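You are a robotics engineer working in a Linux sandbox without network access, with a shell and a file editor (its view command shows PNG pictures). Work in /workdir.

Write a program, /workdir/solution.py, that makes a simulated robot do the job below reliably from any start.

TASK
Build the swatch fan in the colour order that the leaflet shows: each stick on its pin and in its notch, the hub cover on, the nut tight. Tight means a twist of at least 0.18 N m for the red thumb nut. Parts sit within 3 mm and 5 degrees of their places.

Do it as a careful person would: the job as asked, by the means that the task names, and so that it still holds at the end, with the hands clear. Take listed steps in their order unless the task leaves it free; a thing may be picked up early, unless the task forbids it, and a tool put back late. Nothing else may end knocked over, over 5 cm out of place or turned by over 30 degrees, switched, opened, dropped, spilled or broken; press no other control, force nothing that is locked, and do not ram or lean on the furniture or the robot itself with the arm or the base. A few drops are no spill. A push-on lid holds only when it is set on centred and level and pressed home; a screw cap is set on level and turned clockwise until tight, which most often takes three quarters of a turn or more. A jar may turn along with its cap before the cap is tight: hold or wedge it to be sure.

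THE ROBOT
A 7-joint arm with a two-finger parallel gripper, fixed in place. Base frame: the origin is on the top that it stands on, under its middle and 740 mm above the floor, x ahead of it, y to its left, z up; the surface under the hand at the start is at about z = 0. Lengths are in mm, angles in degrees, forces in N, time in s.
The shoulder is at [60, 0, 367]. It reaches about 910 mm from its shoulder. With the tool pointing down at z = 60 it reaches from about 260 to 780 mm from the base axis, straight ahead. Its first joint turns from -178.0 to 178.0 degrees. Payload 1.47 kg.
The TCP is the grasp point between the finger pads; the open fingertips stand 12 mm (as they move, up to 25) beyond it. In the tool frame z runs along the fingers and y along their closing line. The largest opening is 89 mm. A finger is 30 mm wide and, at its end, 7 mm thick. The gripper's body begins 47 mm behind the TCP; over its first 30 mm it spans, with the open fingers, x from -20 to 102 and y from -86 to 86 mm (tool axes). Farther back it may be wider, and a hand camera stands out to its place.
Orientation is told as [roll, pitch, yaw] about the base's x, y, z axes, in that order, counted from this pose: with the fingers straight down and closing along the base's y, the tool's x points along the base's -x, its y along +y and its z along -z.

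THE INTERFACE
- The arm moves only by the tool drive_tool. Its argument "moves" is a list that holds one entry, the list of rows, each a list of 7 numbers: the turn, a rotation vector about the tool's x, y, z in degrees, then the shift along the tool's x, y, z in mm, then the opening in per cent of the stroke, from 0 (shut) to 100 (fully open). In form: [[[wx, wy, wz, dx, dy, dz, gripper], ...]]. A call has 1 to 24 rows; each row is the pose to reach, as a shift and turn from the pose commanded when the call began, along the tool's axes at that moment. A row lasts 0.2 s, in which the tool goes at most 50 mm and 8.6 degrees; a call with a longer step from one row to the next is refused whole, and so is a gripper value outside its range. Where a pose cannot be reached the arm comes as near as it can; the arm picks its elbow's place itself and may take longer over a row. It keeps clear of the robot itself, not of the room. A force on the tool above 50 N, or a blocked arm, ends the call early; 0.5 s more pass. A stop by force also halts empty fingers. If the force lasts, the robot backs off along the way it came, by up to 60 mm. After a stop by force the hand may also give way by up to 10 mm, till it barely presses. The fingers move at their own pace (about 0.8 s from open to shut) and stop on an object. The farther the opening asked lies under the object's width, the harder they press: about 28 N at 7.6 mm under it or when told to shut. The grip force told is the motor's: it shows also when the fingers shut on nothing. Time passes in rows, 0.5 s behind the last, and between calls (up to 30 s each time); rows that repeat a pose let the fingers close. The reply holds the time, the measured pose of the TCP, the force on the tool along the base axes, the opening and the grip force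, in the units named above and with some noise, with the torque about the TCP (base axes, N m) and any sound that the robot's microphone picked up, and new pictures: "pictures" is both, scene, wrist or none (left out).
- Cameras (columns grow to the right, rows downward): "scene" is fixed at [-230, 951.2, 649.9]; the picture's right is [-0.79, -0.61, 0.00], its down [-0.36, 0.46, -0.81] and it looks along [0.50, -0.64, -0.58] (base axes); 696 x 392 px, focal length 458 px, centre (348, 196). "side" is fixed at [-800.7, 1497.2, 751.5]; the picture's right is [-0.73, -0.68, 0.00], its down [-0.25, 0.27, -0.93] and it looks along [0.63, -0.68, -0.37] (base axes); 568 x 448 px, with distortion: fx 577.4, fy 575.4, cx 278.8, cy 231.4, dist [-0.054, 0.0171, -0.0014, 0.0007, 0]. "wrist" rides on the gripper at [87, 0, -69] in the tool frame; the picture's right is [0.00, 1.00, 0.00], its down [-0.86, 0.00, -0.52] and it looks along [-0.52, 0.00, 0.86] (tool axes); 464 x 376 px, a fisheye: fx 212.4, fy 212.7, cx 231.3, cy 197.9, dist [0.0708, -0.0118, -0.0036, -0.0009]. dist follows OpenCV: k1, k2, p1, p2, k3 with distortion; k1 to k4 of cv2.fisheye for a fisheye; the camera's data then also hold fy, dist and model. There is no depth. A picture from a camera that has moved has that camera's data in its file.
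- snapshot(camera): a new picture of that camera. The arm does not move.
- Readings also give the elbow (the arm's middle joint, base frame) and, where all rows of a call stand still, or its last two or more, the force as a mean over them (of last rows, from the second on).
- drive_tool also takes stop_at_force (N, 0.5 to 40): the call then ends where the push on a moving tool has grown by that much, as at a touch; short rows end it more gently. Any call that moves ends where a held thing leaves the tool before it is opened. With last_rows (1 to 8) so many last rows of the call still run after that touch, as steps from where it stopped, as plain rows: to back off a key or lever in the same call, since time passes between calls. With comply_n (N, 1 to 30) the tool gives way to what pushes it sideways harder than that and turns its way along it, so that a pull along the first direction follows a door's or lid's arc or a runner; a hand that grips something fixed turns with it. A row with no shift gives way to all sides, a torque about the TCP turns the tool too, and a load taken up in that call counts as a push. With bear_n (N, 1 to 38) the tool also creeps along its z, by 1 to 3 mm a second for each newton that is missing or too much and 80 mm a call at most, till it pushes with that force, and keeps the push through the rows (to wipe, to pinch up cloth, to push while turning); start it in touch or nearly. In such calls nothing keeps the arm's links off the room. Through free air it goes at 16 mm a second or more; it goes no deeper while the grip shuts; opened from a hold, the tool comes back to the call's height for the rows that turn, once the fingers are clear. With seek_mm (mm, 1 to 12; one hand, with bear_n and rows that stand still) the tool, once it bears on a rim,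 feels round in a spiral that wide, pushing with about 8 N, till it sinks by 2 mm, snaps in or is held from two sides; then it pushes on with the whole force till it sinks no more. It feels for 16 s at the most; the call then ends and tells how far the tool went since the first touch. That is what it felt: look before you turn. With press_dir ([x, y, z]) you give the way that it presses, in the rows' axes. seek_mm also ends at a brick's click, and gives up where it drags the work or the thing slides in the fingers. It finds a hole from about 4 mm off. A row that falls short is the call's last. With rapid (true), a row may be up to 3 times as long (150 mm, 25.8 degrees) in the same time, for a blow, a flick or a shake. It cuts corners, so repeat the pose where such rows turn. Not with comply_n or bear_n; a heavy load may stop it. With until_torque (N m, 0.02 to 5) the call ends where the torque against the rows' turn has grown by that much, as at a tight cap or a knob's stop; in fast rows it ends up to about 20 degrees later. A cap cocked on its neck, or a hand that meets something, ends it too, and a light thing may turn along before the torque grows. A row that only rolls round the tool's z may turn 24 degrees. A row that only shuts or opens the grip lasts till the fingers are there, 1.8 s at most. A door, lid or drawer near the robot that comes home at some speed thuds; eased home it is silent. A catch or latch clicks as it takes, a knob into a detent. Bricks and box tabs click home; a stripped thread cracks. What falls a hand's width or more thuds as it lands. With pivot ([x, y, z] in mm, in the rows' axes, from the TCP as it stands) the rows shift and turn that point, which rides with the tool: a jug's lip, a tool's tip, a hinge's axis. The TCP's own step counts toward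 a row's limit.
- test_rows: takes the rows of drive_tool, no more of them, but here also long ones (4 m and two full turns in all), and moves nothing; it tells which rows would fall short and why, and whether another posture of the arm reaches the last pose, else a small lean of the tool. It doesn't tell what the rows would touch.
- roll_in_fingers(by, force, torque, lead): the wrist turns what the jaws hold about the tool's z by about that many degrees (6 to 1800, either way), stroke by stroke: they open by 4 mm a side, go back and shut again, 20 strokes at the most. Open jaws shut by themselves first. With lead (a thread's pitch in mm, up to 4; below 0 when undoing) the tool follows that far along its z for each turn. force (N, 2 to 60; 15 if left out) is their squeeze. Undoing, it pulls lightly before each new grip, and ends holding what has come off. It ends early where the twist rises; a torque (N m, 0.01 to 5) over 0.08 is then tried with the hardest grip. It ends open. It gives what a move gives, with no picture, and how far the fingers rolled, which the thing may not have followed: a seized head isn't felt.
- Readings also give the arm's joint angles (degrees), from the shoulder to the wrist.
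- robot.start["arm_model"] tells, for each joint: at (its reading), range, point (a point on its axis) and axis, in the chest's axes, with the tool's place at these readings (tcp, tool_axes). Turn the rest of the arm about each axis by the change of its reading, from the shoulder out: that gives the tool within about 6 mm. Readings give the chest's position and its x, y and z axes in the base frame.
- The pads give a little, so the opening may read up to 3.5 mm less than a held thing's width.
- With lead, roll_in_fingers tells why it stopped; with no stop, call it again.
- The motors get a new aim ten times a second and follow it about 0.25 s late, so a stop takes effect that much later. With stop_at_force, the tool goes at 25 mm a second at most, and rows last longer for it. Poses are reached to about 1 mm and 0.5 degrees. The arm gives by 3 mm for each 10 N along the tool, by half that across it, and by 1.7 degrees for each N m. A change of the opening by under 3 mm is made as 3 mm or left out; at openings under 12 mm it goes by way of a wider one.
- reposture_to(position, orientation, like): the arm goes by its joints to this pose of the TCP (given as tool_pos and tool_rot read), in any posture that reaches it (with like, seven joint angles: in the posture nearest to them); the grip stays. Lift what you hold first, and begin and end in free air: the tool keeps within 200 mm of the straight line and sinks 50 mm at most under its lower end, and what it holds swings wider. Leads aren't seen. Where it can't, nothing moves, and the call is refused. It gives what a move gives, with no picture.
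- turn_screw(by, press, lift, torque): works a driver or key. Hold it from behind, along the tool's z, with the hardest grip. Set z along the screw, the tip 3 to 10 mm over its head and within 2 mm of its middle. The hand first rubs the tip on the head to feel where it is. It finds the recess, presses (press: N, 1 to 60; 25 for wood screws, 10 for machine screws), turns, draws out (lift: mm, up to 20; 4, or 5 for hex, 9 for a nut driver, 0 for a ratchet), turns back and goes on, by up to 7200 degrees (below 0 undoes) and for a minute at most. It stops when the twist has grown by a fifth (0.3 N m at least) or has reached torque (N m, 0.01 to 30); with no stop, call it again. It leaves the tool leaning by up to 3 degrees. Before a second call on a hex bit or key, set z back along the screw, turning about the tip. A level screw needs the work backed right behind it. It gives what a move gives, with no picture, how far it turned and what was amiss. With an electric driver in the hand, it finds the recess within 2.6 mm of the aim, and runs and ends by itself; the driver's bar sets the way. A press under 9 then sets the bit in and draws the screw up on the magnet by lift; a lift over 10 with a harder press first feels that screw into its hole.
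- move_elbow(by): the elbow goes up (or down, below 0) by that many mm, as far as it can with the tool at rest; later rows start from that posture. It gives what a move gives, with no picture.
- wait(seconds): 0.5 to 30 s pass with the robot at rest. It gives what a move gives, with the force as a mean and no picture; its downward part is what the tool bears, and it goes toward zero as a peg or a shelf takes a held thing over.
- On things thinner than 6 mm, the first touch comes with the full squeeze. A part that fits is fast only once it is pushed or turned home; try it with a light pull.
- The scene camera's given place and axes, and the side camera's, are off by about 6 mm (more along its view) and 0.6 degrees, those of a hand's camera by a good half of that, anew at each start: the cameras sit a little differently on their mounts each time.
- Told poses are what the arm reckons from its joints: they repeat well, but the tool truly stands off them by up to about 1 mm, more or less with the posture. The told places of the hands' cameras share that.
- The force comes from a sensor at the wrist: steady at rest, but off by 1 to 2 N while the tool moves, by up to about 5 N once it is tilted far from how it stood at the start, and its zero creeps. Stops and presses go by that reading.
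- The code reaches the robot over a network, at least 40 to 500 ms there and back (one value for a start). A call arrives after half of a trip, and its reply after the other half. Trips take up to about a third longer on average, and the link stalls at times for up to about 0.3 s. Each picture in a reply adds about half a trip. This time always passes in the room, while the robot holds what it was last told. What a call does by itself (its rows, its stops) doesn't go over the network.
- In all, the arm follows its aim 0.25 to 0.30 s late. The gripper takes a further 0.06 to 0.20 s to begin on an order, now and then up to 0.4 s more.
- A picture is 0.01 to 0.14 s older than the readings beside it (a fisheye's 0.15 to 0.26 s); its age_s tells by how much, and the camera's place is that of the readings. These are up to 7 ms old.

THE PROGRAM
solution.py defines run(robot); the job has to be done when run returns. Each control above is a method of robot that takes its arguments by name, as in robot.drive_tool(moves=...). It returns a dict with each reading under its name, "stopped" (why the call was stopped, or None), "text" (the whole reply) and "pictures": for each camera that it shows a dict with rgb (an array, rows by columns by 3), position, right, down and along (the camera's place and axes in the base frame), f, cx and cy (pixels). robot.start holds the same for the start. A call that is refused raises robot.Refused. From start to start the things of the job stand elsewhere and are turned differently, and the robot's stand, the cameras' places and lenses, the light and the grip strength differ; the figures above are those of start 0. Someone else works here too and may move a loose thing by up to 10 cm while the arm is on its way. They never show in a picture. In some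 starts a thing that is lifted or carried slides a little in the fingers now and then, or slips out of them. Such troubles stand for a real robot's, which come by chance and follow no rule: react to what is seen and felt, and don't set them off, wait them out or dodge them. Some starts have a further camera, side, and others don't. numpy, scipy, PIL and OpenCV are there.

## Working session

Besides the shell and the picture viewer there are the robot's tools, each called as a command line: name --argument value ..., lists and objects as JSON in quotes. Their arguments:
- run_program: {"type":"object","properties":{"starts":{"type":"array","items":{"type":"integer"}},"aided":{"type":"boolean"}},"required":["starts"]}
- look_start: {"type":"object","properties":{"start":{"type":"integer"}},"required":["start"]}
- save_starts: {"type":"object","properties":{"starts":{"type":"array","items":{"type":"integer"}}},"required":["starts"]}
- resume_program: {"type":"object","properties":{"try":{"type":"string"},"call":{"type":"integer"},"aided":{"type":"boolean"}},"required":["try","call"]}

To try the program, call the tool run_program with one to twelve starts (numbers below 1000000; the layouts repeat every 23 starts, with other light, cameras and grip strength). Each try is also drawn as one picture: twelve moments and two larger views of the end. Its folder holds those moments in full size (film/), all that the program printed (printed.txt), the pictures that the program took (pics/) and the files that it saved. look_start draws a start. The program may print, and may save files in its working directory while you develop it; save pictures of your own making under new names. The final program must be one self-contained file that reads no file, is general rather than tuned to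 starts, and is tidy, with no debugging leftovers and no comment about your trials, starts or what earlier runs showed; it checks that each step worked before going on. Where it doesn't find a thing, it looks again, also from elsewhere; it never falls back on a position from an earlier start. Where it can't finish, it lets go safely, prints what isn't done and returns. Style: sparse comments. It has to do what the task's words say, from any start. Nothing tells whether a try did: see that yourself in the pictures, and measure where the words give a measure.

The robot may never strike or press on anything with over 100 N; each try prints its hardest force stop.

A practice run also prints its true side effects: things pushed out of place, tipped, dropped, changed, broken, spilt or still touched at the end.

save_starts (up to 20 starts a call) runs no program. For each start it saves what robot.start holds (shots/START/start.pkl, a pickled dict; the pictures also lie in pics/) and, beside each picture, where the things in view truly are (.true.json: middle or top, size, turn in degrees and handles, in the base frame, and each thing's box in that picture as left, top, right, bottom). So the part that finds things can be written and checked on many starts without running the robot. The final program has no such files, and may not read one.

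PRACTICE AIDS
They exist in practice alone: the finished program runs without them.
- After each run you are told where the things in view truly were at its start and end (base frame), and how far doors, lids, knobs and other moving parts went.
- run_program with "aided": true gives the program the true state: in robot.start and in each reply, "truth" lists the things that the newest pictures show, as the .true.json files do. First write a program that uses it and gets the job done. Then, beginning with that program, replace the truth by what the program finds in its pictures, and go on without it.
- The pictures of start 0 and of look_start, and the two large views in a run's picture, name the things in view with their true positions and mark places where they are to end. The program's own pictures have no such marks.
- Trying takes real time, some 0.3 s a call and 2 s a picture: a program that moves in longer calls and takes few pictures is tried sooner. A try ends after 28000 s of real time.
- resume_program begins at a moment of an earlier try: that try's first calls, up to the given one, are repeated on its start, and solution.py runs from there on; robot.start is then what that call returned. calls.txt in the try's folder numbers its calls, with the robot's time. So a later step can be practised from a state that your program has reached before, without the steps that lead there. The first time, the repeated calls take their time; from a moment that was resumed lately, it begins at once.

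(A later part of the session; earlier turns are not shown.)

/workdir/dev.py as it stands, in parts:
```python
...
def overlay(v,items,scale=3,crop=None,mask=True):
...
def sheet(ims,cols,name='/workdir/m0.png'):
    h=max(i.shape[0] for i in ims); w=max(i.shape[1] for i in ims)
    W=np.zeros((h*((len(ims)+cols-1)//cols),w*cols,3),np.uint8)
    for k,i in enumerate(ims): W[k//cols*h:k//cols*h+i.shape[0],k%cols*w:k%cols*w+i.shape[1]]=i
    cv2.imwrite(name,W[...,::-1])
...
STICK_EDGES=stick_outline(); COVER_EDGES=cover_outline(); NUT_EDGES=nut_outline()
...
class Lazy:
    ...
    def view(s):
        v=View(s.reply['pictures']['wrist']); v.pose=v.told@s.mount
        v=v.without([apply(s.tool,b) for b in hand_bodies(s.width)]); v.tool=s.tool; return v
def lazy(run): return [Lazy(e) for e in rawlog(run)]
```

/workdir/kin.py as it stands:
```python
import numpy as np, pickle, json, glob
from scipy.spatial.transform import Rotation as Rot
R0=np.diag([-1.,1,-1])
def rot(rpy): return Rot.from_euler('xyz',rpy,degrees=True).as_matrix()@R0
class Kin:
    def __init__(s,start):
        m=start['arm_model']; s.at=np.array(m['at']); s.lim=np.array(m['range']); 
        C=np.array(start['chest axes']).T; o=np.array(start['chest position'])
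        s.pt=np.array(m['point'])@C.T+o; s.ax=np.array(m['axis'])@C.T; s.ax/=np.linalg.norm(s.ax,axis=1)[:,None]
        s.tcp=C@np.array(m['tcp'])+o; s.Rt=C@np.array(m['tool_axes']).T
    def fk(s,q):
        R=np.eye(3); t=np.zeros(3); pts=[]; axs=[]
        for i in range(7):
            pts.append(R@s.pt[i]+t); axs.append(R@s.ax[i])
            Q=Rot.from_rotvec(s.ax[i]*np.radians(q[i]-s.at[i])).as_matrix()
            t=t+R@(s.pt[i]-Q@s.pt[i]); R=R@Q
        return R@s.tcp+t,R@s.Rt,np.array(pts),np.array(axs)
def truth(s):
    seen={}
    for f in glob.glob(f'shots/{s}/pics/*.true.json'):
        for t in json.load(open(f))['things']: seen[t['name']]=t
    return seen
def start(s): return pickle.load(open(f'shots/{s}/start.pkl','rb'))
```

View /workdir/m0.png

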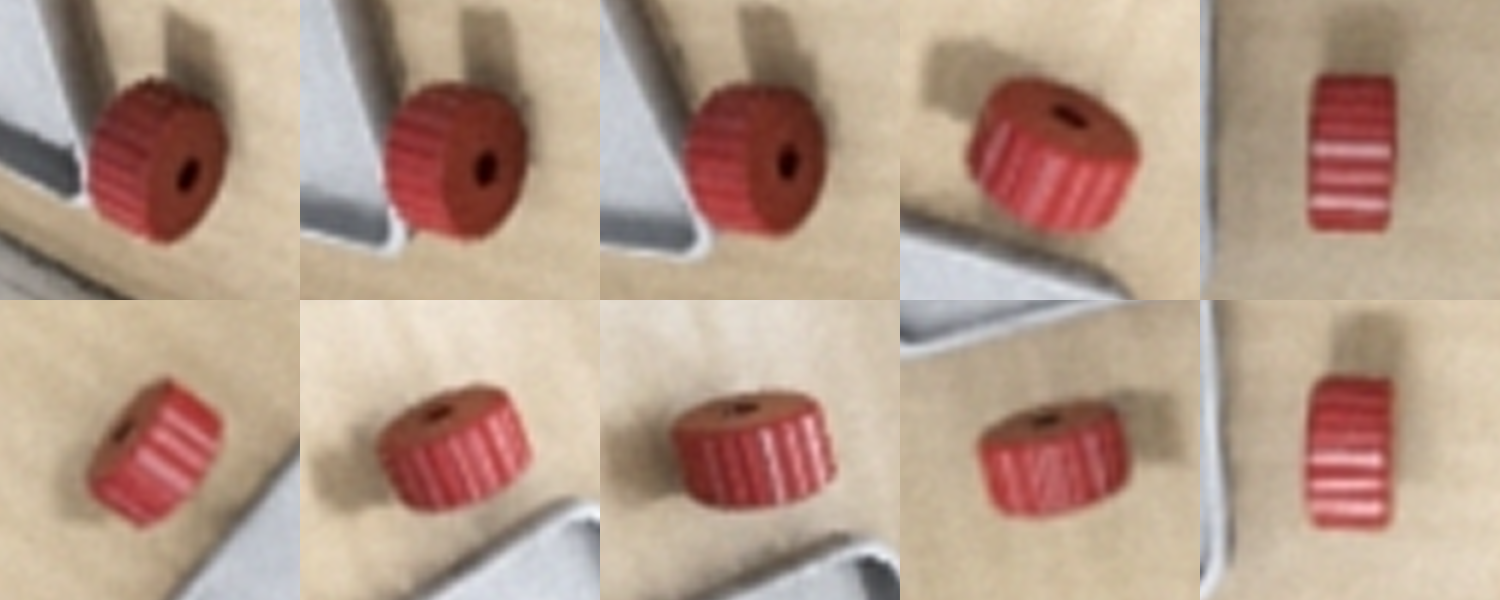

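```bash
cd /workdir && awk '$1>259 && $1<322' runs/022_start22/trace.txt | cut -c1-170 | awk '!/fit size_up/ || ++n%4==1' | head -50; awk '$1>255 && $1<288' runs/021_start4/trace.txt | cut -c1-170 | head -30;  python - <<'E'
from dev import *
L=lazy('022_start22')
ims=[]
for i in (45,46,47):
    v=L[i].view(); ims.append(overlay(v,[(STICK_EDGES,L[i].tool@L[48].held)] if i>45 else [],1.3,mask=False)); print(L[i].width,L[i].truth['blue swatch stick'])
L=lazy('021_start4')
for i in (39,40,41):
    v=L[i].view(); ims.append(overlay(v,[(STICK_EDGES,L[i].tool@L[42].held)] if i>39 else [],1.3,mask=False)); print(L[i].width,L[i].truth['blue swatch stick'])
sheet(ims,3)
E
```

```text
 259.8 c135 p43 install ===== teal stick
 262.5 c136 p43 travel [377.0, 732.0, 92.0] lean 20 [66, 80, 3, 33, -4, 47, -110]
 263.5 c137 p44 spot blue stick [278.2, 735.3, 13.4, -0.7, -0.1, -1.8]
 266.1 c139 p45 fit pick 1.00 [0.0, -0.0, 0.0, -0.6, -0.1, 0.0]
 271.2 c141 p45 grip 0 -> 11.5 G=28.2 F=[0.0, -0.2, 2.8]
 274.4 c143 p45 pick blue stick held [-42.9, -0.2, -16.0, -15.6, 4.5, 0.2]
 277.2 c144 p45 travel [202.0, 411.0, 109.0] lean 16 [76, 16, -8, 148, -27, 1, -69]
 278.2 c145 p46 fit size_up 0.50 [0.4, -0.3, 0.0, 0.1, -0.8, 0.1]
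 278.2 c145 p46 fit size_up 0.50 [-3.1, -0.0, -0.6, 0.2, -1.6, 0.0]
 278.2 c145 p46 spot_stand [200.6, 411.1, 0.8, 0.1, -0.1, -96.9] 0.89
 281.0 c147 p47 fit size_up 0.56 [1.3, -0.5, 0.4, 0.4, 2.0, 1.1]
 281.0 c147 p47 fit size_up 0.47 [-0.5, 1.3, 3.2, -0.0, 0.3, -0.9]
 281.0 c147 p47 spot_stand [202.0, 410.4, 0.1, -0.0, -0.1, -96.9] 0.88
 283.5 c149 p47 lower 4.5 F=[-0.9, 0.1, 0.1]
 283.5 c149 p47 !! install Trouble the blue stick would not go down [281.5, 382.9, 48.9, 13.0, -13.4, -16.1] [85.9, 32.1, -27.4, 143.5, -30.3, -10.7, -68.8] []
 286.1 c151 p47 recover done
 287.6 c152 p47 travel [203.0, 411.0, 108.0] lean 19 [69, 16, -2, 142, -62, 11, -36]
 288.6 c153 p48 fit size_up 0.50 [-3.4, 0.7, -0.4, -0.1, -3.2, -0.3]
 288.6 c153 p48 spot_stand [200.5, 410.9, 0.5, 0.1, -0.1, -96.9] 0.86
 291.5 c155 p49 fit size_up 0.74 [2.1, -0.2, 1.4, -0.2, 0.5, 0.3]
 291.5 c155 p49 fit size_up 0.51 [0.4, 0.4, 1.4, -0.4, 2.6, -0.2]
 291.5 c155 p49 spot_stand [201.2, 410.6, 0.3, -0.1, -0.1, -96.9] 0.94
 294.0 c157 p49 lower 4.8 F=[-0.7, -0.1, 0.0]
 294.0 c157 p49 !! install Trouble the blue stick would not go down [280.3, 383.0, 48.9, 13.0, -13.8, -16.5] [68.9, 30.9, -15.7, 132.3, -93.4, -1.1, -13.2] []
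 296.6 c159 p49 recover done
 297.7 c160 p49 travel [202.0, 411.0, 108.0] lean 19 [67, 16, 1, 142, -63, 12, -35]
 298.7 c161 p50 fit size_up 0.47 [-2.0, 0.6, -1.4, -0.2, -3.8, -0.3]
 298.7 c161 p50 spot_stand [200.1, 411.2, 0.8, 0.0, -0.1, -96.9] 0.85
 301.5 c163 p51 fit size_up 0.67 [-2.4, 0.6, 3.4, 0.0, -0.3, -0.1]
 301.5 c163 p51 spot_stand [201.3, 410.3, 0.2, -0.1, -0.1, -96.9] 0.94
 304.0 c165 p51 lower 5.1 F=[0.1, 0.4, -0.1]
 304.0 c165 p51 !! install Trouble the blue stick would not go down [282.3, 381.9, 49.2, 13.2, -13.3, -17.1] [68.3, 31.0, -15.8, 132.1, -94.0, -1.9, -12.6] []
 306.6 c167 p51 recover done
 307.7 c168 p51 travel [202.0, 410.0, 108.0] lean 19 [69, 16, -1, 143, -60, 11, -36]
 308.7 c169 p52 fit size_up 0.50 [3.6, -0.3, 0.8, -0.0, -1.8, 0.1]
 308.7 c169 p52 spot_stand [200.4, 410.9, 0.4, 0.1, -0.1, -96.8] 0.87
 311.5 c171 p53 fit size_up 0.80 [-1.2, -0.2, 1.5, -0.1, 0.9, -0.0]
 311.5 c171 p53 fit size_up 0.80 [-4.5, 0.0, 0.7, 0.1, 0.5, -0.0]
 311.5 c171 p53 fit size_up 0.47 [-1.2, 0.2, 0.9, -0.1, 2.2, 0.1]
 311.5 c171 p53 fit size_up 0.46 [-3.4, 1.1, 3.1, 0.0, 1.5, -0.3]
 311.5 c171 p53 spot_stand [201.4, 410.5, 0.2, -0.0, -0.0, -96.9] 0.92
 314.6 c173 p53 lower 0.7 F=[0.0, 0.2, 0.4]
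 316.0 c174 p53 grip 17.0 -> 17.1 G=0.2 F=[0.1, -0.1, -0.3]
 318.6 c176 p54 spot_stand [201.4, 410.5, 0.2, -0.1, -0.0, -96.9] 0.86
 318.6 c176 p54 fit sits 1.00 [-0.1, 0.3, 0.3, -0.2, 0.1, 0.2]
 318.6 c176 p54 sits blue stick True
 321.1 c178 p54 install ===== blue stick
 257.4 c127 p39 fit pick 0.96 [-0.3, 0.1, -1.3, 0.3, -0.8, -0.1]
 260.4 c128 p39 move SHORT [-0.4, 0.4, -0.5, 0.0, 0.0, -0.0] [71.0, 80.0, 1.0, 42.0, -2.0, 43.0, -105.0]
 262.9 c130 p39 grip 0 -> 11.6 G=28.0 F=[0.2, 0.3, 0.0]
 265.3 c132 p39 pick blue stick held [-43.2, 0.3, -18.1, -13.6, 4.3, -0.6]
 270.7 c133 p39 travel [273.0, 338.0, 108.0] lean 14 [52, 15, 1, 140, 28, 31, 126]
 271.7 c134 p40 fit size_up 0.85 [-0.4, -0.7, 1.2, 0.4, 0.4, 0.9]
 271.7 c134 p40 spot_stand [272.8, 338.1, 0.2, 0.1, -0.1, 1.4] 0.81
 274.4 c136 p41 fit size_up 0.97 [-0.6, -0.2, 0.4, 0.1, 0.0, 0.2]
 274.4 c136 p41 spot_stand [272.7, 339.3, -0.3, -0.0, 0.0, 1.3] 0.98
 276.8 c138 p41 lower 5.0 F=[-0.2, 0.3, -0.4]
 276.8 c138 p41 !! install Trouble the blue stick would not go down [288.4, 424.3, 46.1, 13.8, 5.5, 81.8] [56.3, 34.6, 2.4, 122.0, 27.5, 27.2, 131.1] []
 279.5 c140 p41 recover done
 280.6 c141 p41 travel [272.0, 339.0, 108.0] lean 14 [54, 15, 0, 140, 28, 30, 127]
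 281.6 c142 p42 fit size_up 1.00 [-1.0, -0.3, 1.2, 0.2, 0.7, 0.1]
 281.6 c142 p42 spot_stand [272.7, 338.0, -0.1, 0.1, -0.1, 1.3] 0.84
 284.4 c144 p43 fit size_up 0.97 [0.8, -0.1, -0.7, 0.1, -0.5, -0.0]
 284.4 c144 p43 spot_stand [272.9, 339.4, -0.3, -0.0, 0.0, 1.3] 1.00
 286.6 c146 p43 lower 6.4 F=[-0.3, 0.9, -0.4]
 286.6 c146 p43 !! install Trouble the blue stick would not go down [288.0, 425.0, 47.2, 14.3, 4.8, 81.5] [56.6, 34.3, 2.3, 122.5, 29.1, 26.4, 130.1] []
24.8 {'name': 'blue swatch stick', 'centre': [334.0, 734.0, 17.0], 'size': [125.0, 18.0, 6.0], 'yaw': -2.0, 'tilt': 0, 'foot_top_z': [14.0, 20.0]}
11.5 {'name': 'blue swatch stick', 'centre': [217.0, 412.0, 93.0], 'size': [125.0, 18.0, 6.0], 'yaw': -15.0, 'tilt': 2, 'foot_top_z': [89.0, 96.0]}
11.5 {'name': 'blue swatch stick', 'centre': [296.0, 384.0, 42.0], 'size': [125.0, 18.0, 6.0], 'yaw': -15.0, 'tilt': 5, 'foot_top_z': [34.0, 50.0]}
24.8 {'name': 'blue swatch stick', 'centre': [317.0, 731.0, 17.0], 'size': [125.0, 18.0, 6.0], 'yaw': -3.0, 'tilt': 0, 'foot_top_z': [14.0, 20.0]}
11.6 {'name': 'blue swatch stick', 'centre': [270.0, 355.0, 90.0], 'size': [125.0, 18.0, 6.0], 'yaw': 83.0, 'tilt': 0, 'foot_top_z': [87.0, 93.0]}
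11.6 {'name': 'blue swatch stick', 'centre': [286.0, 439.0, 36.0], 'size': [125.0, 18.0, 6.0], 'yaw': 83.0, 'tilt': 1, 'foot_top_z': [33.0, 40.0]}
```

View /workdir/m0.png

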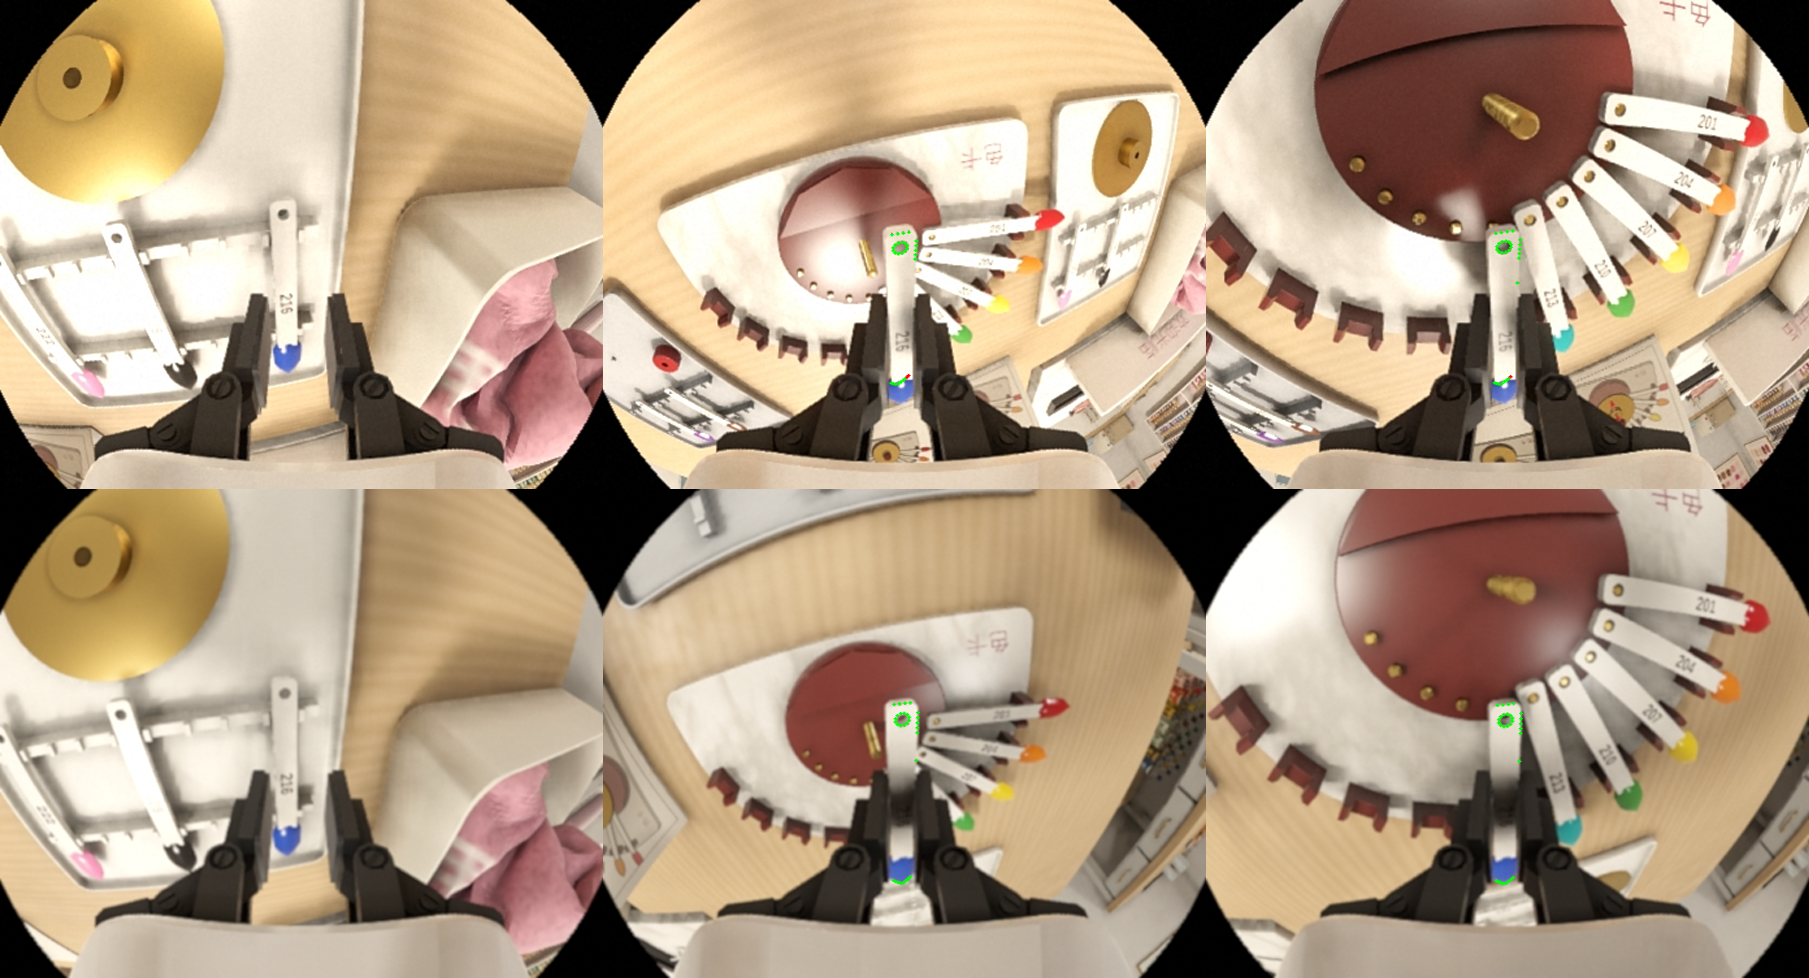

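```bash
cd /workdir && cat mk.sh && wc -l src/*.py && cat src/a_geom.py src/b_view.py
```

```text
#!/bin/bash
cd /workdir; python - "$@" <<'P'
import sys
fs=['src/a_geom.py','src/b_view.py','src/c_edges.py','src/d_arm.py']+sys.argv[1:]
open('solution.py','w').write('\n\n'.join(open(f).read() for f in fs))
P
  144 src/a_geom.py
  306 src/b_view.py
  142 src/c_edges.py
  199 src/d_arm.py
  614 src/e_job.py
 1405 total
"""Build the swatch fan: read the leaflet, set the ten sticks, then the cover and the nut.

Lengths are in mm and angles in degrees. A pose is a 4 x 4 matrix.
"""
import collections
import contextlib
import copy
import itertools

import cv2
import numpy as np
from scipy.ndimage import gaussian_filter1d, maximum_filter
from scipy.optimize import linear_sum_assignment
from scipy.spatial.transform import Rotation

inv, norm = np.linalg.inv, np.linalg.norm
X, Y, Z = np.eye(3)

BASE_TOP, HUB_TOP, EAR_TOP, STUD_TOP = 12.0, 22.0, 29.5, 54.0
HUB_RADIUS, PIN_CIRCLE, NOTCH_IN, NOTCH_OUT = 52.0, 44.0, 108.0, 118.0
SLOTS = 171.0 - 18.0 * np.arange(10)
STICK_THICK, STICK_HALF, RAIL_TOP, TRAY_FLOOR = 4.0, 5.35, 14.0, 4.0
NAIL_X = [85.0, 88.0, 92.0, 100.0, 106.0, 111.0, 116.0, 121.0]
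NAIL_HALF = [6.0, 8.3, 9.0, 9.1, 8.6, 7.0, 4.0, 0.0]
TRAY_LONG, TRAY_WIDE, TRAY_RIM = 130.0, 100.0, 17.0
COVER_RADIUS, COVER_HEIGHT, BOSS_RADIUS = 50.0, 16.0, 14.0
BOSS_TOP = HUB_TOP + STICK_THICK + COVER_HEIGHT
NUT_RADIUS, NUT_HEIGHT, LEAD_IN, PITCH = 12.7, 14.0, 6.0, 1.0
TIGHT, TWIST = 0.18, 0.26
LEAFLET_LEAN, LEAFLET_TOP = 30.0, 265.0
HIGH, MIDWAY, CARRY, OVER = 320.0, 170.0, 108.0, 92.0
MM_PER_CENT = 0.888
PLATE, POST = np.array([(-138.0, -142.0, -50.0), (138.0, 216.0, 100.0)]), (-95.0, 165.0)
EASY_POSTURES = np.array([(-180, -35, -35, 30, -70, -180, -180), (180, 180, 35, 168, 70, 180, 180)])

WHITE, WOOD, WINE, BRASS = (225, 223, 220), (205, 175, 135), (115, 50, 48), (175, 140, 60)
COLOURS = {
    "red": (193, 46, 52), "orange": (225, 133, 58), "yellow": (220, 198, 57),
    "green": (84, 169, 81), "teal": (43, 183, 190), "blue": (67, 93, 189),
    "purple": (128, 66, 170), "pink": (232, 146, 186), "brown": (119, 77, 58),
    "black": (50, 50, 49),
}


class Trouble(Exception):
    """A step did not work out."""


# ---------------------------------------------------------------- geometry

def wrap(angle):
    return (angle + 180.0) % 360.0 - 180.0


def heading(angle):
    a = np.radians(angle)
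    return np.stack([np.cos(a), np.sin(a), 0 * a], -1)


def bearing(v):
    return float(np.degrees(np.arctan2(v[1], v[0])))


def pose(at=(0, 0, 0), turn=(0, 0, 0)):
    """The pose with its origin at `at`, turned by the rotation vector `turn`."""
    m = np.eye(4)
    m[:3, :3] = cv2.Rodrigues(np.radians(np.asarray(turn, float)))[0]
    m[:3, 3] = at
    return m


def level(at, yaw):
    return pose(at, yaw * Z)


def lifted(place, height):
    return pose(height * Z) @ place


def at_height(place, z):
    return lifted(place, z - place[2, 3])


def apply(m, points):
    return np.asarray(points, float) @ m[:3, :3].T + m[:3, 3]


def turn_of(m):
    return Rotation.from_matrix(m[:3, :3]).as_rotvec(degrees=True)


def yaw_of(m):
    return bearing(m[:3, 0])


def tilt_of(m):
    return float(np.degrees(np.arccos(np.clip(m[2, 2], -1, 1))))


def apart(a, b):
    return norm(a[:3, 3] - b[:3, 3]), norm(turn_of(inv(a) @ b))


def box(xs, ys, zs):
    return np.array(list(itertools.product(xs, ys, zs)), float)


def ring(radius, z=0.0, count=24):
    return radius * heading(np.arange(count) * 360.0 / count) + z * Z


def line(a, b, count):
    return np.linspace(a, b, count + 1, dtype=float)


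def frame(long, wide, z, count):
    corners = [(long, wide, z), (-long, wide, z), (-long, -wide, z), (long, -wide, z)]
    return np.vstack([line(corners[i - 1], corners[i], count)[1:] for i in range(4)])


DOWN = pose(turn=180 * Y)


def hand_at(at, yaw):
    """The tool pointing down, its camera looking toward `yaw`."""
    return level(at, yaw) @ DOWN


def tool_pose(reply):
    m = pose(reply["tool_pos"])
    m[:3, :3] = Rotation.from_euler("xyz", reply["tool_rot"], degrees=True).as_matrix()
    return m @ DOWN


def fingertip(width):
    """How far the fingertips stand beyond the TCP at this opening."""
    return 25.4 - (width - 17.0) ** 2 / 410.0


def slot(k):
    """The place of stick k in the stand's frame."""
    return level(PIN_CIRCLE * heading(SLOTS[k]) + HUB_TOP * Z, SLOTS[k])


# ---------------------------------------------------------------- pictures

def tone(rgb):
    """Red-green, yellow-blue and lightness; a cast or a change of exposure only shifts them."""
    rgb = np.asarray(rgb, np.float32)
    r, g, b = np.moveaxis(rgb, -1, 0)
    total = r + g + b + 40
    return np.stack([(r - g) / total, (g - b) / total, 0.25 * np.log(total)], -1)


def pick(image, uv, how=cv2.INTER_LINEAR):
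    flat = np.clip(uv.reshape(-1, 2), -9, 9999).astype(np.float32)
    grid = np.pad(flat, ((0, -len(flat) % 256), (0, 0))).reshape(-1, 256, 2)
    out = cv2.remap(image, grid, None, how).reshape(grid.shape[0] * 256, -1)
    return out[:len(flat)].reshape(uv.shape[:-1] + image.shape[2:])


def camera_pose(picture):
    m = pose(picture["position"])
    axes = np.array([picture["right"], picture["down"], picture["along"]]).T
    m[:3, :3] = Rotation.from_matrix(axes).as_matrix()
    return m


class View:
    """A picture, its camera, and the mask of the pixels that show the room."""

    def __init__(self, picture):
        self.rgb = np.asarray(picture["rgb"], np.float32)
        self.told = self.pose = camera_pose(picture)
        self.focal = np.array([picture["f"], picture.get("fy", picture["f"])])
        self.middle = np.array([picture["cx"], picture["cy"]])
        self.dist = picture.get("dist")
        self.fisheye = picture.get("model") == "fisheye"
        self.mask = np.zeros(self.rgb.shape[:2], np.uint8)
        self.mask[2:-2, 2:-2] = 1
        if self.fisheye:
            v, u = np.indices(self.mask.shape)
            self.mask[np.hypot(u - self.middle[0], v - self.middle[1]) > 226] = 0
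        self.light = 255 * (self.rgb / 255) ** 2.2
        self.tones = tone(cv2.GaussianBlur(self.rgb, (0, 0), 0.7))
        lit = self.rgb.min(2) * self.mask * (self.rgb.max(2) < 250)
        self.white = np.median(self.tones[lit >= np.percentile(lit, 96)], 0)

    def project(self, points, camera=None):
        x, y, z = np.moveaxis(apply(inv(self.pose if camera is None else camera), points), -1, 0)
        if self.fisheye:
            r = np.maximum(np.hypot(x, y), 1e-9)
            t = np.minimum(np.arctan2(r, z), 1.5)
            scale = t * np.polyval([*self.dist[::-1], 1], t * t) / r
            u, v = x * scale, y * scale
        else:
            u, v = (np.clip(c / np.maximum(z, 1e-3), -1.5, 1.5) for c in (x, y))
            if self.dist is not None:
                k1, k2, p1, p2, k3 = self.dist
                r2 = u * u + v * v
                scale = np.polyval([k3, k2, k1, 1], r2)
                u, v = (u * scale + 2 * p1 * u * v + p2 * (r2 + 2 * u * u),
                        v * scale + 2 * p2 * u * v + p1 * (r2 + 2 * v * v))
        return np.stack([u, v], -1) * self.focal + self.middle

    def shows(self, uv):
        return pick(self.mask, uv, cv2.INTER_NEAREST) > 0

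    def sample(self, points):
        uv = self.project(points)
        return pick(self.tones, uv), self.shows(uv)

    def without(self, bodies):
        """The same view with these convex bodies (each a set of points) masked."""
        view = copy.copy(self)
        view.mask = self.mask.copy()
        for body in bodies:
            hull = cv2.convexHull(np.round(self.project(body)).astype(np.int32))
            cv2.fillConvexPoly(view.mask, hull, 0)
        return view


def hand_bodies(width):
    """What of the hand its own camera sees, in the tool frame."""
    tip, half = fingertip(width), width / 2
    bodies = [box((-20, 26), (y, y + 26), (-45, -90)) for y in range(-52, 52, 26)]
    for side in (-1, 1):
        bodies += [box((-16, 16), side * np.array([half - 0.8, half + 8.5]), (tip + 2, tip - 20)),
                   box((-17, 17), side * np.array([half - 0.8, half + 16]), (tip - 14, tip - 50)),
                   box((-19, 19), side * np.array([half + 2, half + 26]), (tip - 36, tip - 62)),
                   box((-19, 19), side * np.array([half + 2, half + 55]), (tip - 54, tip - 75))]
    return bodies


def stick_bodies(place):
    return [apply(place, box((x, x + 32), (-7, 7), (0, 4))) for x in (-8, 22, 52)] + [
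        apply(place, box((82, 121), (-10.5, 10.5), (0, 5)))]


def cover_bodies(place):
    return [apply(place, np.vstack([ring(COVER_RADIUS + 2), ring(BOSS_RADIUS, COVER_HEIGHT)]))]


def nut_bodies(place, radius=NUT_RADIUS + 2):
    return [apply(place, np.vstack([ring(radius, z) for z in (0, NUT_HEIGHT)]))]


# ---------------------------------------------------------------- finding things roughly

class Pattern:
    """A thing as coloured spots: (points, colour, weight) each.

    The first, `size` in radius, is what catches the eye against the colour of the second.
    """

    def __init__(self, spots, size, yaw_step):
        self.points = np.vstack([np.atleast_2d(p) for p, _, _ in spots])
        counts = [len(np.atleast_2d(p)) for p, _, _ in spots]
        self.tones = np.repeat([tone(c) for _, c, _ in spots], counts, 0)
        self.weights = np.repeat([w / n for (_, _, w), n in zip(spots, counts)], counts)
        self.eye = np.atleast_2d(spots[0][0]).mean(0)
        self.ground, self.contrast = tone(spots[1][1]) - tone(WHITE), tone(spots[0][1]) - tone(spots[1][1])
        self.size, self.yaw_step = size, yaw_step

    def score(self, view, places, z):
        """The correlation with the picture at each place: rows of the eye's x, y and the yaw."""
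        a = np.radians(places[:, 2:])
        x, y = (self.points - self.eye)[:, :2].T
        points = np.stack(np.broadcast_arrays(
            places[:, :1] + np.cos(a) * x - np.sin(a) * y,
            places[:, 1:2] + np.sin(a) * x + np.cos(a) * y, self.points[:, 2] + z), -1)
        seen, shown = view.sample(points)
        w = (shown * self.weights)[..., None]
        total = w.sum(1, keepdims=True) + 1e-9
        seen, want = (t - (w * t).sum(1, keepdims=True) / total for t in (seen, self.tones))
        both, first, second = ((w * p * q).sum((1, 2)) for p, q in ((seen, want), (seen, seen), (want, want)))
        share = total[:, 0, 0] / self.weights.sum()
        return both / np.sqrt((first + 0.03 * second) * second + 1e-12) * np.minimum(1, share / 0.8)

    def seeds(self, view, z, near, span, count):
        step = self.size / 3
        axis = np.arange(-span, span, step)
        grid = np.stack(np.broadcast_arrays(near[0] + axis[:, None], near[1] + axis, self.eye[2] + z), -1)
        seen, shown = view.sample(grid)
        tint, contrast = (t * [1, 1, 0.4] for t in (seen - view.white - self.ground, self.contrast))
        share = np.clip(tint @ contrast / (contrast @ contrast), 0, 1.2)
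        off = ((tint - share[..., None] * contrast) ** 2).sum(-1)
        like = (np.minimum(share, 1) * np.exp(-off / (0.15 * contrast @ contrast + 0.003)) * shown).astype(np.float32)
        blob = cv2.GaussianBlur(like, (0, 0), 1.7) - 0.9 * cv2.GaussianBlur(like, (0, 0), 5)
        peaks = np.argwhere((blob == maximum_filter(blob, 5)) & (blob > 0.02))
        peaks = peaks[np.argsort(-blob[tuple(peaks.T)])[:count]]
        return grid[tuple(peaks.T)][:, :2]

    def climb(self, view, place, z):
        moves = box(*[(0, -1, 1)] * 2, (0, -1, 1) if self.yaw_step < 360 else (0,))
        step = np.array([self.size / 3, self.size / 3, self.yaw_step / 2])
        for _ in range(24):
            scores = self.score(view, place + moves * step, z)
            best = int(scores.argmax())
            place = place + moves[best] * step
            step = step if best else step / 2
            if step[0] < 0.25:
                break
        return float(scores[best]), place

    def search(self, view, z=0.0, near=(0, 0), span=900.0, count=12):
        """Likely poses with their scores, the best first."""
        yaws = np.arange(0.0, 360.0, self.yaw_step)
        nudges = np.vstack([np.zeros(3), ring(self.size / 3.5, 0, 6)])
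        tries = []
        for seed in self.seeds(view, z, near, span, count):
            places = np.c_[np.tile(seed, (len(yaws), 1)), yaws][:, None] + nudges
            scores = self.score(view, places.reshape(-1, 3), z).reshape(len(yaws), -1)
            best = scores.max(1)
            tops = np.flatnonzero(best == maximum_filter(best, 3, mode="wrap"))
            tries += [(best[i], places[i, scores[i].argmax()]) for i in tops[np.argsort(-best[tops])[:4]]]
        found = [self.climb(view, p, z) for _, p in sorted(tries, key=lambda t: -t[0])[:8]]
        return [(s, level((x, y, z), yaw) @ pose(-self.eye * [1, 1, 0]))
                for s, (x, y, yaw) in sorted(found, key=lambda t: -t[0])]


def disc(radius, z=0.0):
    return np.vstack([ring(radius * r, z, n) for r, n in ((0.35, 5), (0.8, 11))])


def stand_pattern(hub):
    arc = np.arange(-30.0, 211.0, 12.0)
    rim = np.arange(0.0, 181.0, 9.0)
    return Pattern([
        (np.vstack([disc(40, HUB_TOP), ring(48, HUB_TOP, 16)]), hub, 1.0),
        (np.vstack([r * heading(arc) for r in (64, 94)]) + BASE_TOP * Z, WHITE, 1.5),
        (np.vstack([113 * heading(SLOTS + d) for d in (-3, 0, 3)]) + HUB_TOP * Z, WINE, 1.0),
        (113 * heading(SLOTS[1:] + 9) + BASE_TOP * Z, (185, 180, 178), 0.3),
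        (box((-112, 112), (-12, -28, -44), (BASE_TOP,)), WHITE, 0.4),
        (np.vstack([box(range(-110, 111, 20), (-72,), (0,)), 145 * heading(rim)]), WOOD, 0.8),
    ], 50, 6)


def nail_half(x):
    return np.interp(x, NAIL_X, NAIL_HALF)


def nail_points():
    return np.array([(x, s * nail_half(x), 4) for x in (88, 92, 96, 100, 104, 108, 112, 115)
                     for s in (-0.75, -0.4, 0.4, 0.75)])


def handle_points():
    return box([*range(6, 42, 5), *range(62, 82, 4)], (-3, 0, 3), (4,))


def stick_pattern(colour):
    around = [(x, s * (nail_half(x) + 3), 3) for x in (88, 94, 100, 106, 110, 114, 118) for s in (-1, 1)]
    return Pattern([
        (nail_points(), COLOURS[colour], 1.0),
        (around + [(123, 0, 3)], (190, 183, 175), 1.0),
        (handle_points(), WHITE, 1.0),
        (box(range(20, 68, 6), (-9, 9), (2,)), (165, 158, 150), 0.6),
    ], 10, 6)


def cover_pattern():
    return Pattern([(np.vstack([disc(50, 3), ring(46, 3)]), BRASS, 1.2), (ring(55, 1), WHITE, 1.0)], 45, 360)


def nut_pattern():
    return Pattern([(np.vstack([ring(9.5, z, 10) for z in (4, 10, 14)]), (170, 45, 45), 1.0),
                    (ring(22, 7), (190, 180, 170), 1.0)], 13, 360)


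def on_sheet(points):
    """From right and up on the leaflet to its frame, whose origin is the middle of its lower edge."""
    points = np.asarray(points, float)
    lean = np.radians(LEAFLET_LEAN)
    return points[..., :1] * X + points[..., 1:2] * np.array([0, np.sin(lean), np.cos(lean)])


PLAN_MIDDLE, PRINT_SHADE = np.array([133.7, 49.3, 0]), 0.05


def leaflet_pattern():
    ochre, paper, grey = (160, 120, 55), (190, 180, 175), (145, 132, 125)
    lower = np.arange(-190, 191, 20)
    spots = [
        (PLAN_MIDDLE + np.vstack([ring(10, 0, 8), ring(15.5, 0, 12)]), ochre, 1.0),
        (PLAN_MIDDLE + box((-41, -26, 26, 41), (-5, -17), (0,)), grey, 0.5),
        (PLAN_MIDDLE + ring(2, 0, 4), (115, 45, 40), 0.3),
        (PLAN_MIDDLE + np.vstack([70 * heading(SLOTS[1:-1]), box(range(-50, 51, 20), (-29,), (0,))]), paper, 1.0),
        (box(range(75, 195, 8), (132, 138), (0,)), (115, 108, 105), 0.3),
        ((-2, 62, 0) + ring(12, 0, 10), ochre, 0.6),
        ((-135, 60, 0) + ring(14, 0, 10), ochre, 0.5),
        ((-123, 130, 0) + ring(6, 0, 6), (95, 35, 32), 0.3),
        ((-133.5, 187, 0) + disc(21), (75, 38, 38), 0.5),
        (np.vstack([(u, 176, 0) + disc(16) for u in (6, 132.5)]), (130, 88, 85), 0.4),
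        (np.vstack([box(lower, (16,), (0,)), box((-50, -25, 0, 25, 50), (130,), (0,)),
                    box((-66, 66), (30, 60, 100, 160, 185), (0,))]), paper, 2.0),
    ]
    return Pattern([(on_sheet(p), c, w) for p, c, w in spots], 20, 4)


STAND, COVERED_STAND, LEAFLET = stand_pattern(WINE), stand_pattern(BRASS), leaflet_pattern()


def leaflet_bodies(place):
    return [apply(place, on_sheet(box(np.linspace(u, u + 105, 3), np.linspace(0, 305, 5), (0,))))
            for u in range(-210, 210, 105)]


def tone_of(view, points):
    seen, shown = view.sample(points)
    return np.median(seen[shown], 0) if shown.mean() > 0.4 else np.full(3, np.nan)


def colour_gaps(tint):
    """How far a tone, taken against white, lies from each of the colours, however vivid the camera is."""
    known = tone(list(COLOURS.values())) - tone(WHITE)
    return np.min([norm((known * [gain, gain, 1] - tint) * [1, 1, 0.7], axis=1)
                   for gain in (0.6, 0.7, 0.85, 1.0, 1.15, 1.3)], 0)


def colour_of(view, stick):
    gaps = colour_gaps(tone_of(view, apply(stick, nail_points())) - tone_of(view, apply(stick, handle_points())))
    return list(COLOURS)[gaps.argmin()] if gaps.min() < 0.12 else None


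def read_order(view, leaflet):
    """The colours of the leaflet's view from above, left to right; None if they aren't plain."""
    gaps = []
    for angle in SLOTS:
        around = PLAN_MIDDLE + apply(level((0, 0, 0), angle), box(range(52, 60), range(-7, 8), (0,)))
        seen, shown = view.sample(apply(leaflet, on_sheet(around)))
        if shown.mean() < 0.9:
            return None
        seen = seen[np.argsort(seen[:, 2])]
        gaps.append(colour_gaps(np.median(seen[:25], 0) - np.median(seen[-25:], 0) + PRINT_SHADE * Z))
    gaps = np.array(gaps)
    rows, names = linear_sum_assignment(gaps)
    plain = gaps[rows, names].max() < 0.13 and (gaps.argmin(1) == names).sum() >= 8
    return [list(COLOURS)[i] for i in names] if plain else None


def nut_height(view, stand):
    """The height on the stud at which the nut best covers what is red there; infinite if it isn't on it."""
    heights = np.arange(BOSS_TOP - 3, STUD_TOP + 3, 0.5)
    around, *covered = (view.mask > view.without(bodies).mask for bodies in [
        nut_bodies(lifted(stand, BOSS_TOP - 3), 18) + nut_bodies(lifted(stand, STUD_TOP + 3), 18),
        *(nut_bodies(lifted(stand, z), NUT_RADIUS) for z in heights)])
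    red = around & ((view.tones - view.white) @ [1, -1, 0] > 0.05)
    overlaps = [(red & area).sum() / ((red | area).sum() + 1) for area in covered]
    return heights[np.argmax(overlaps)] if max(overlaps) > 0.65 else np.inf
```

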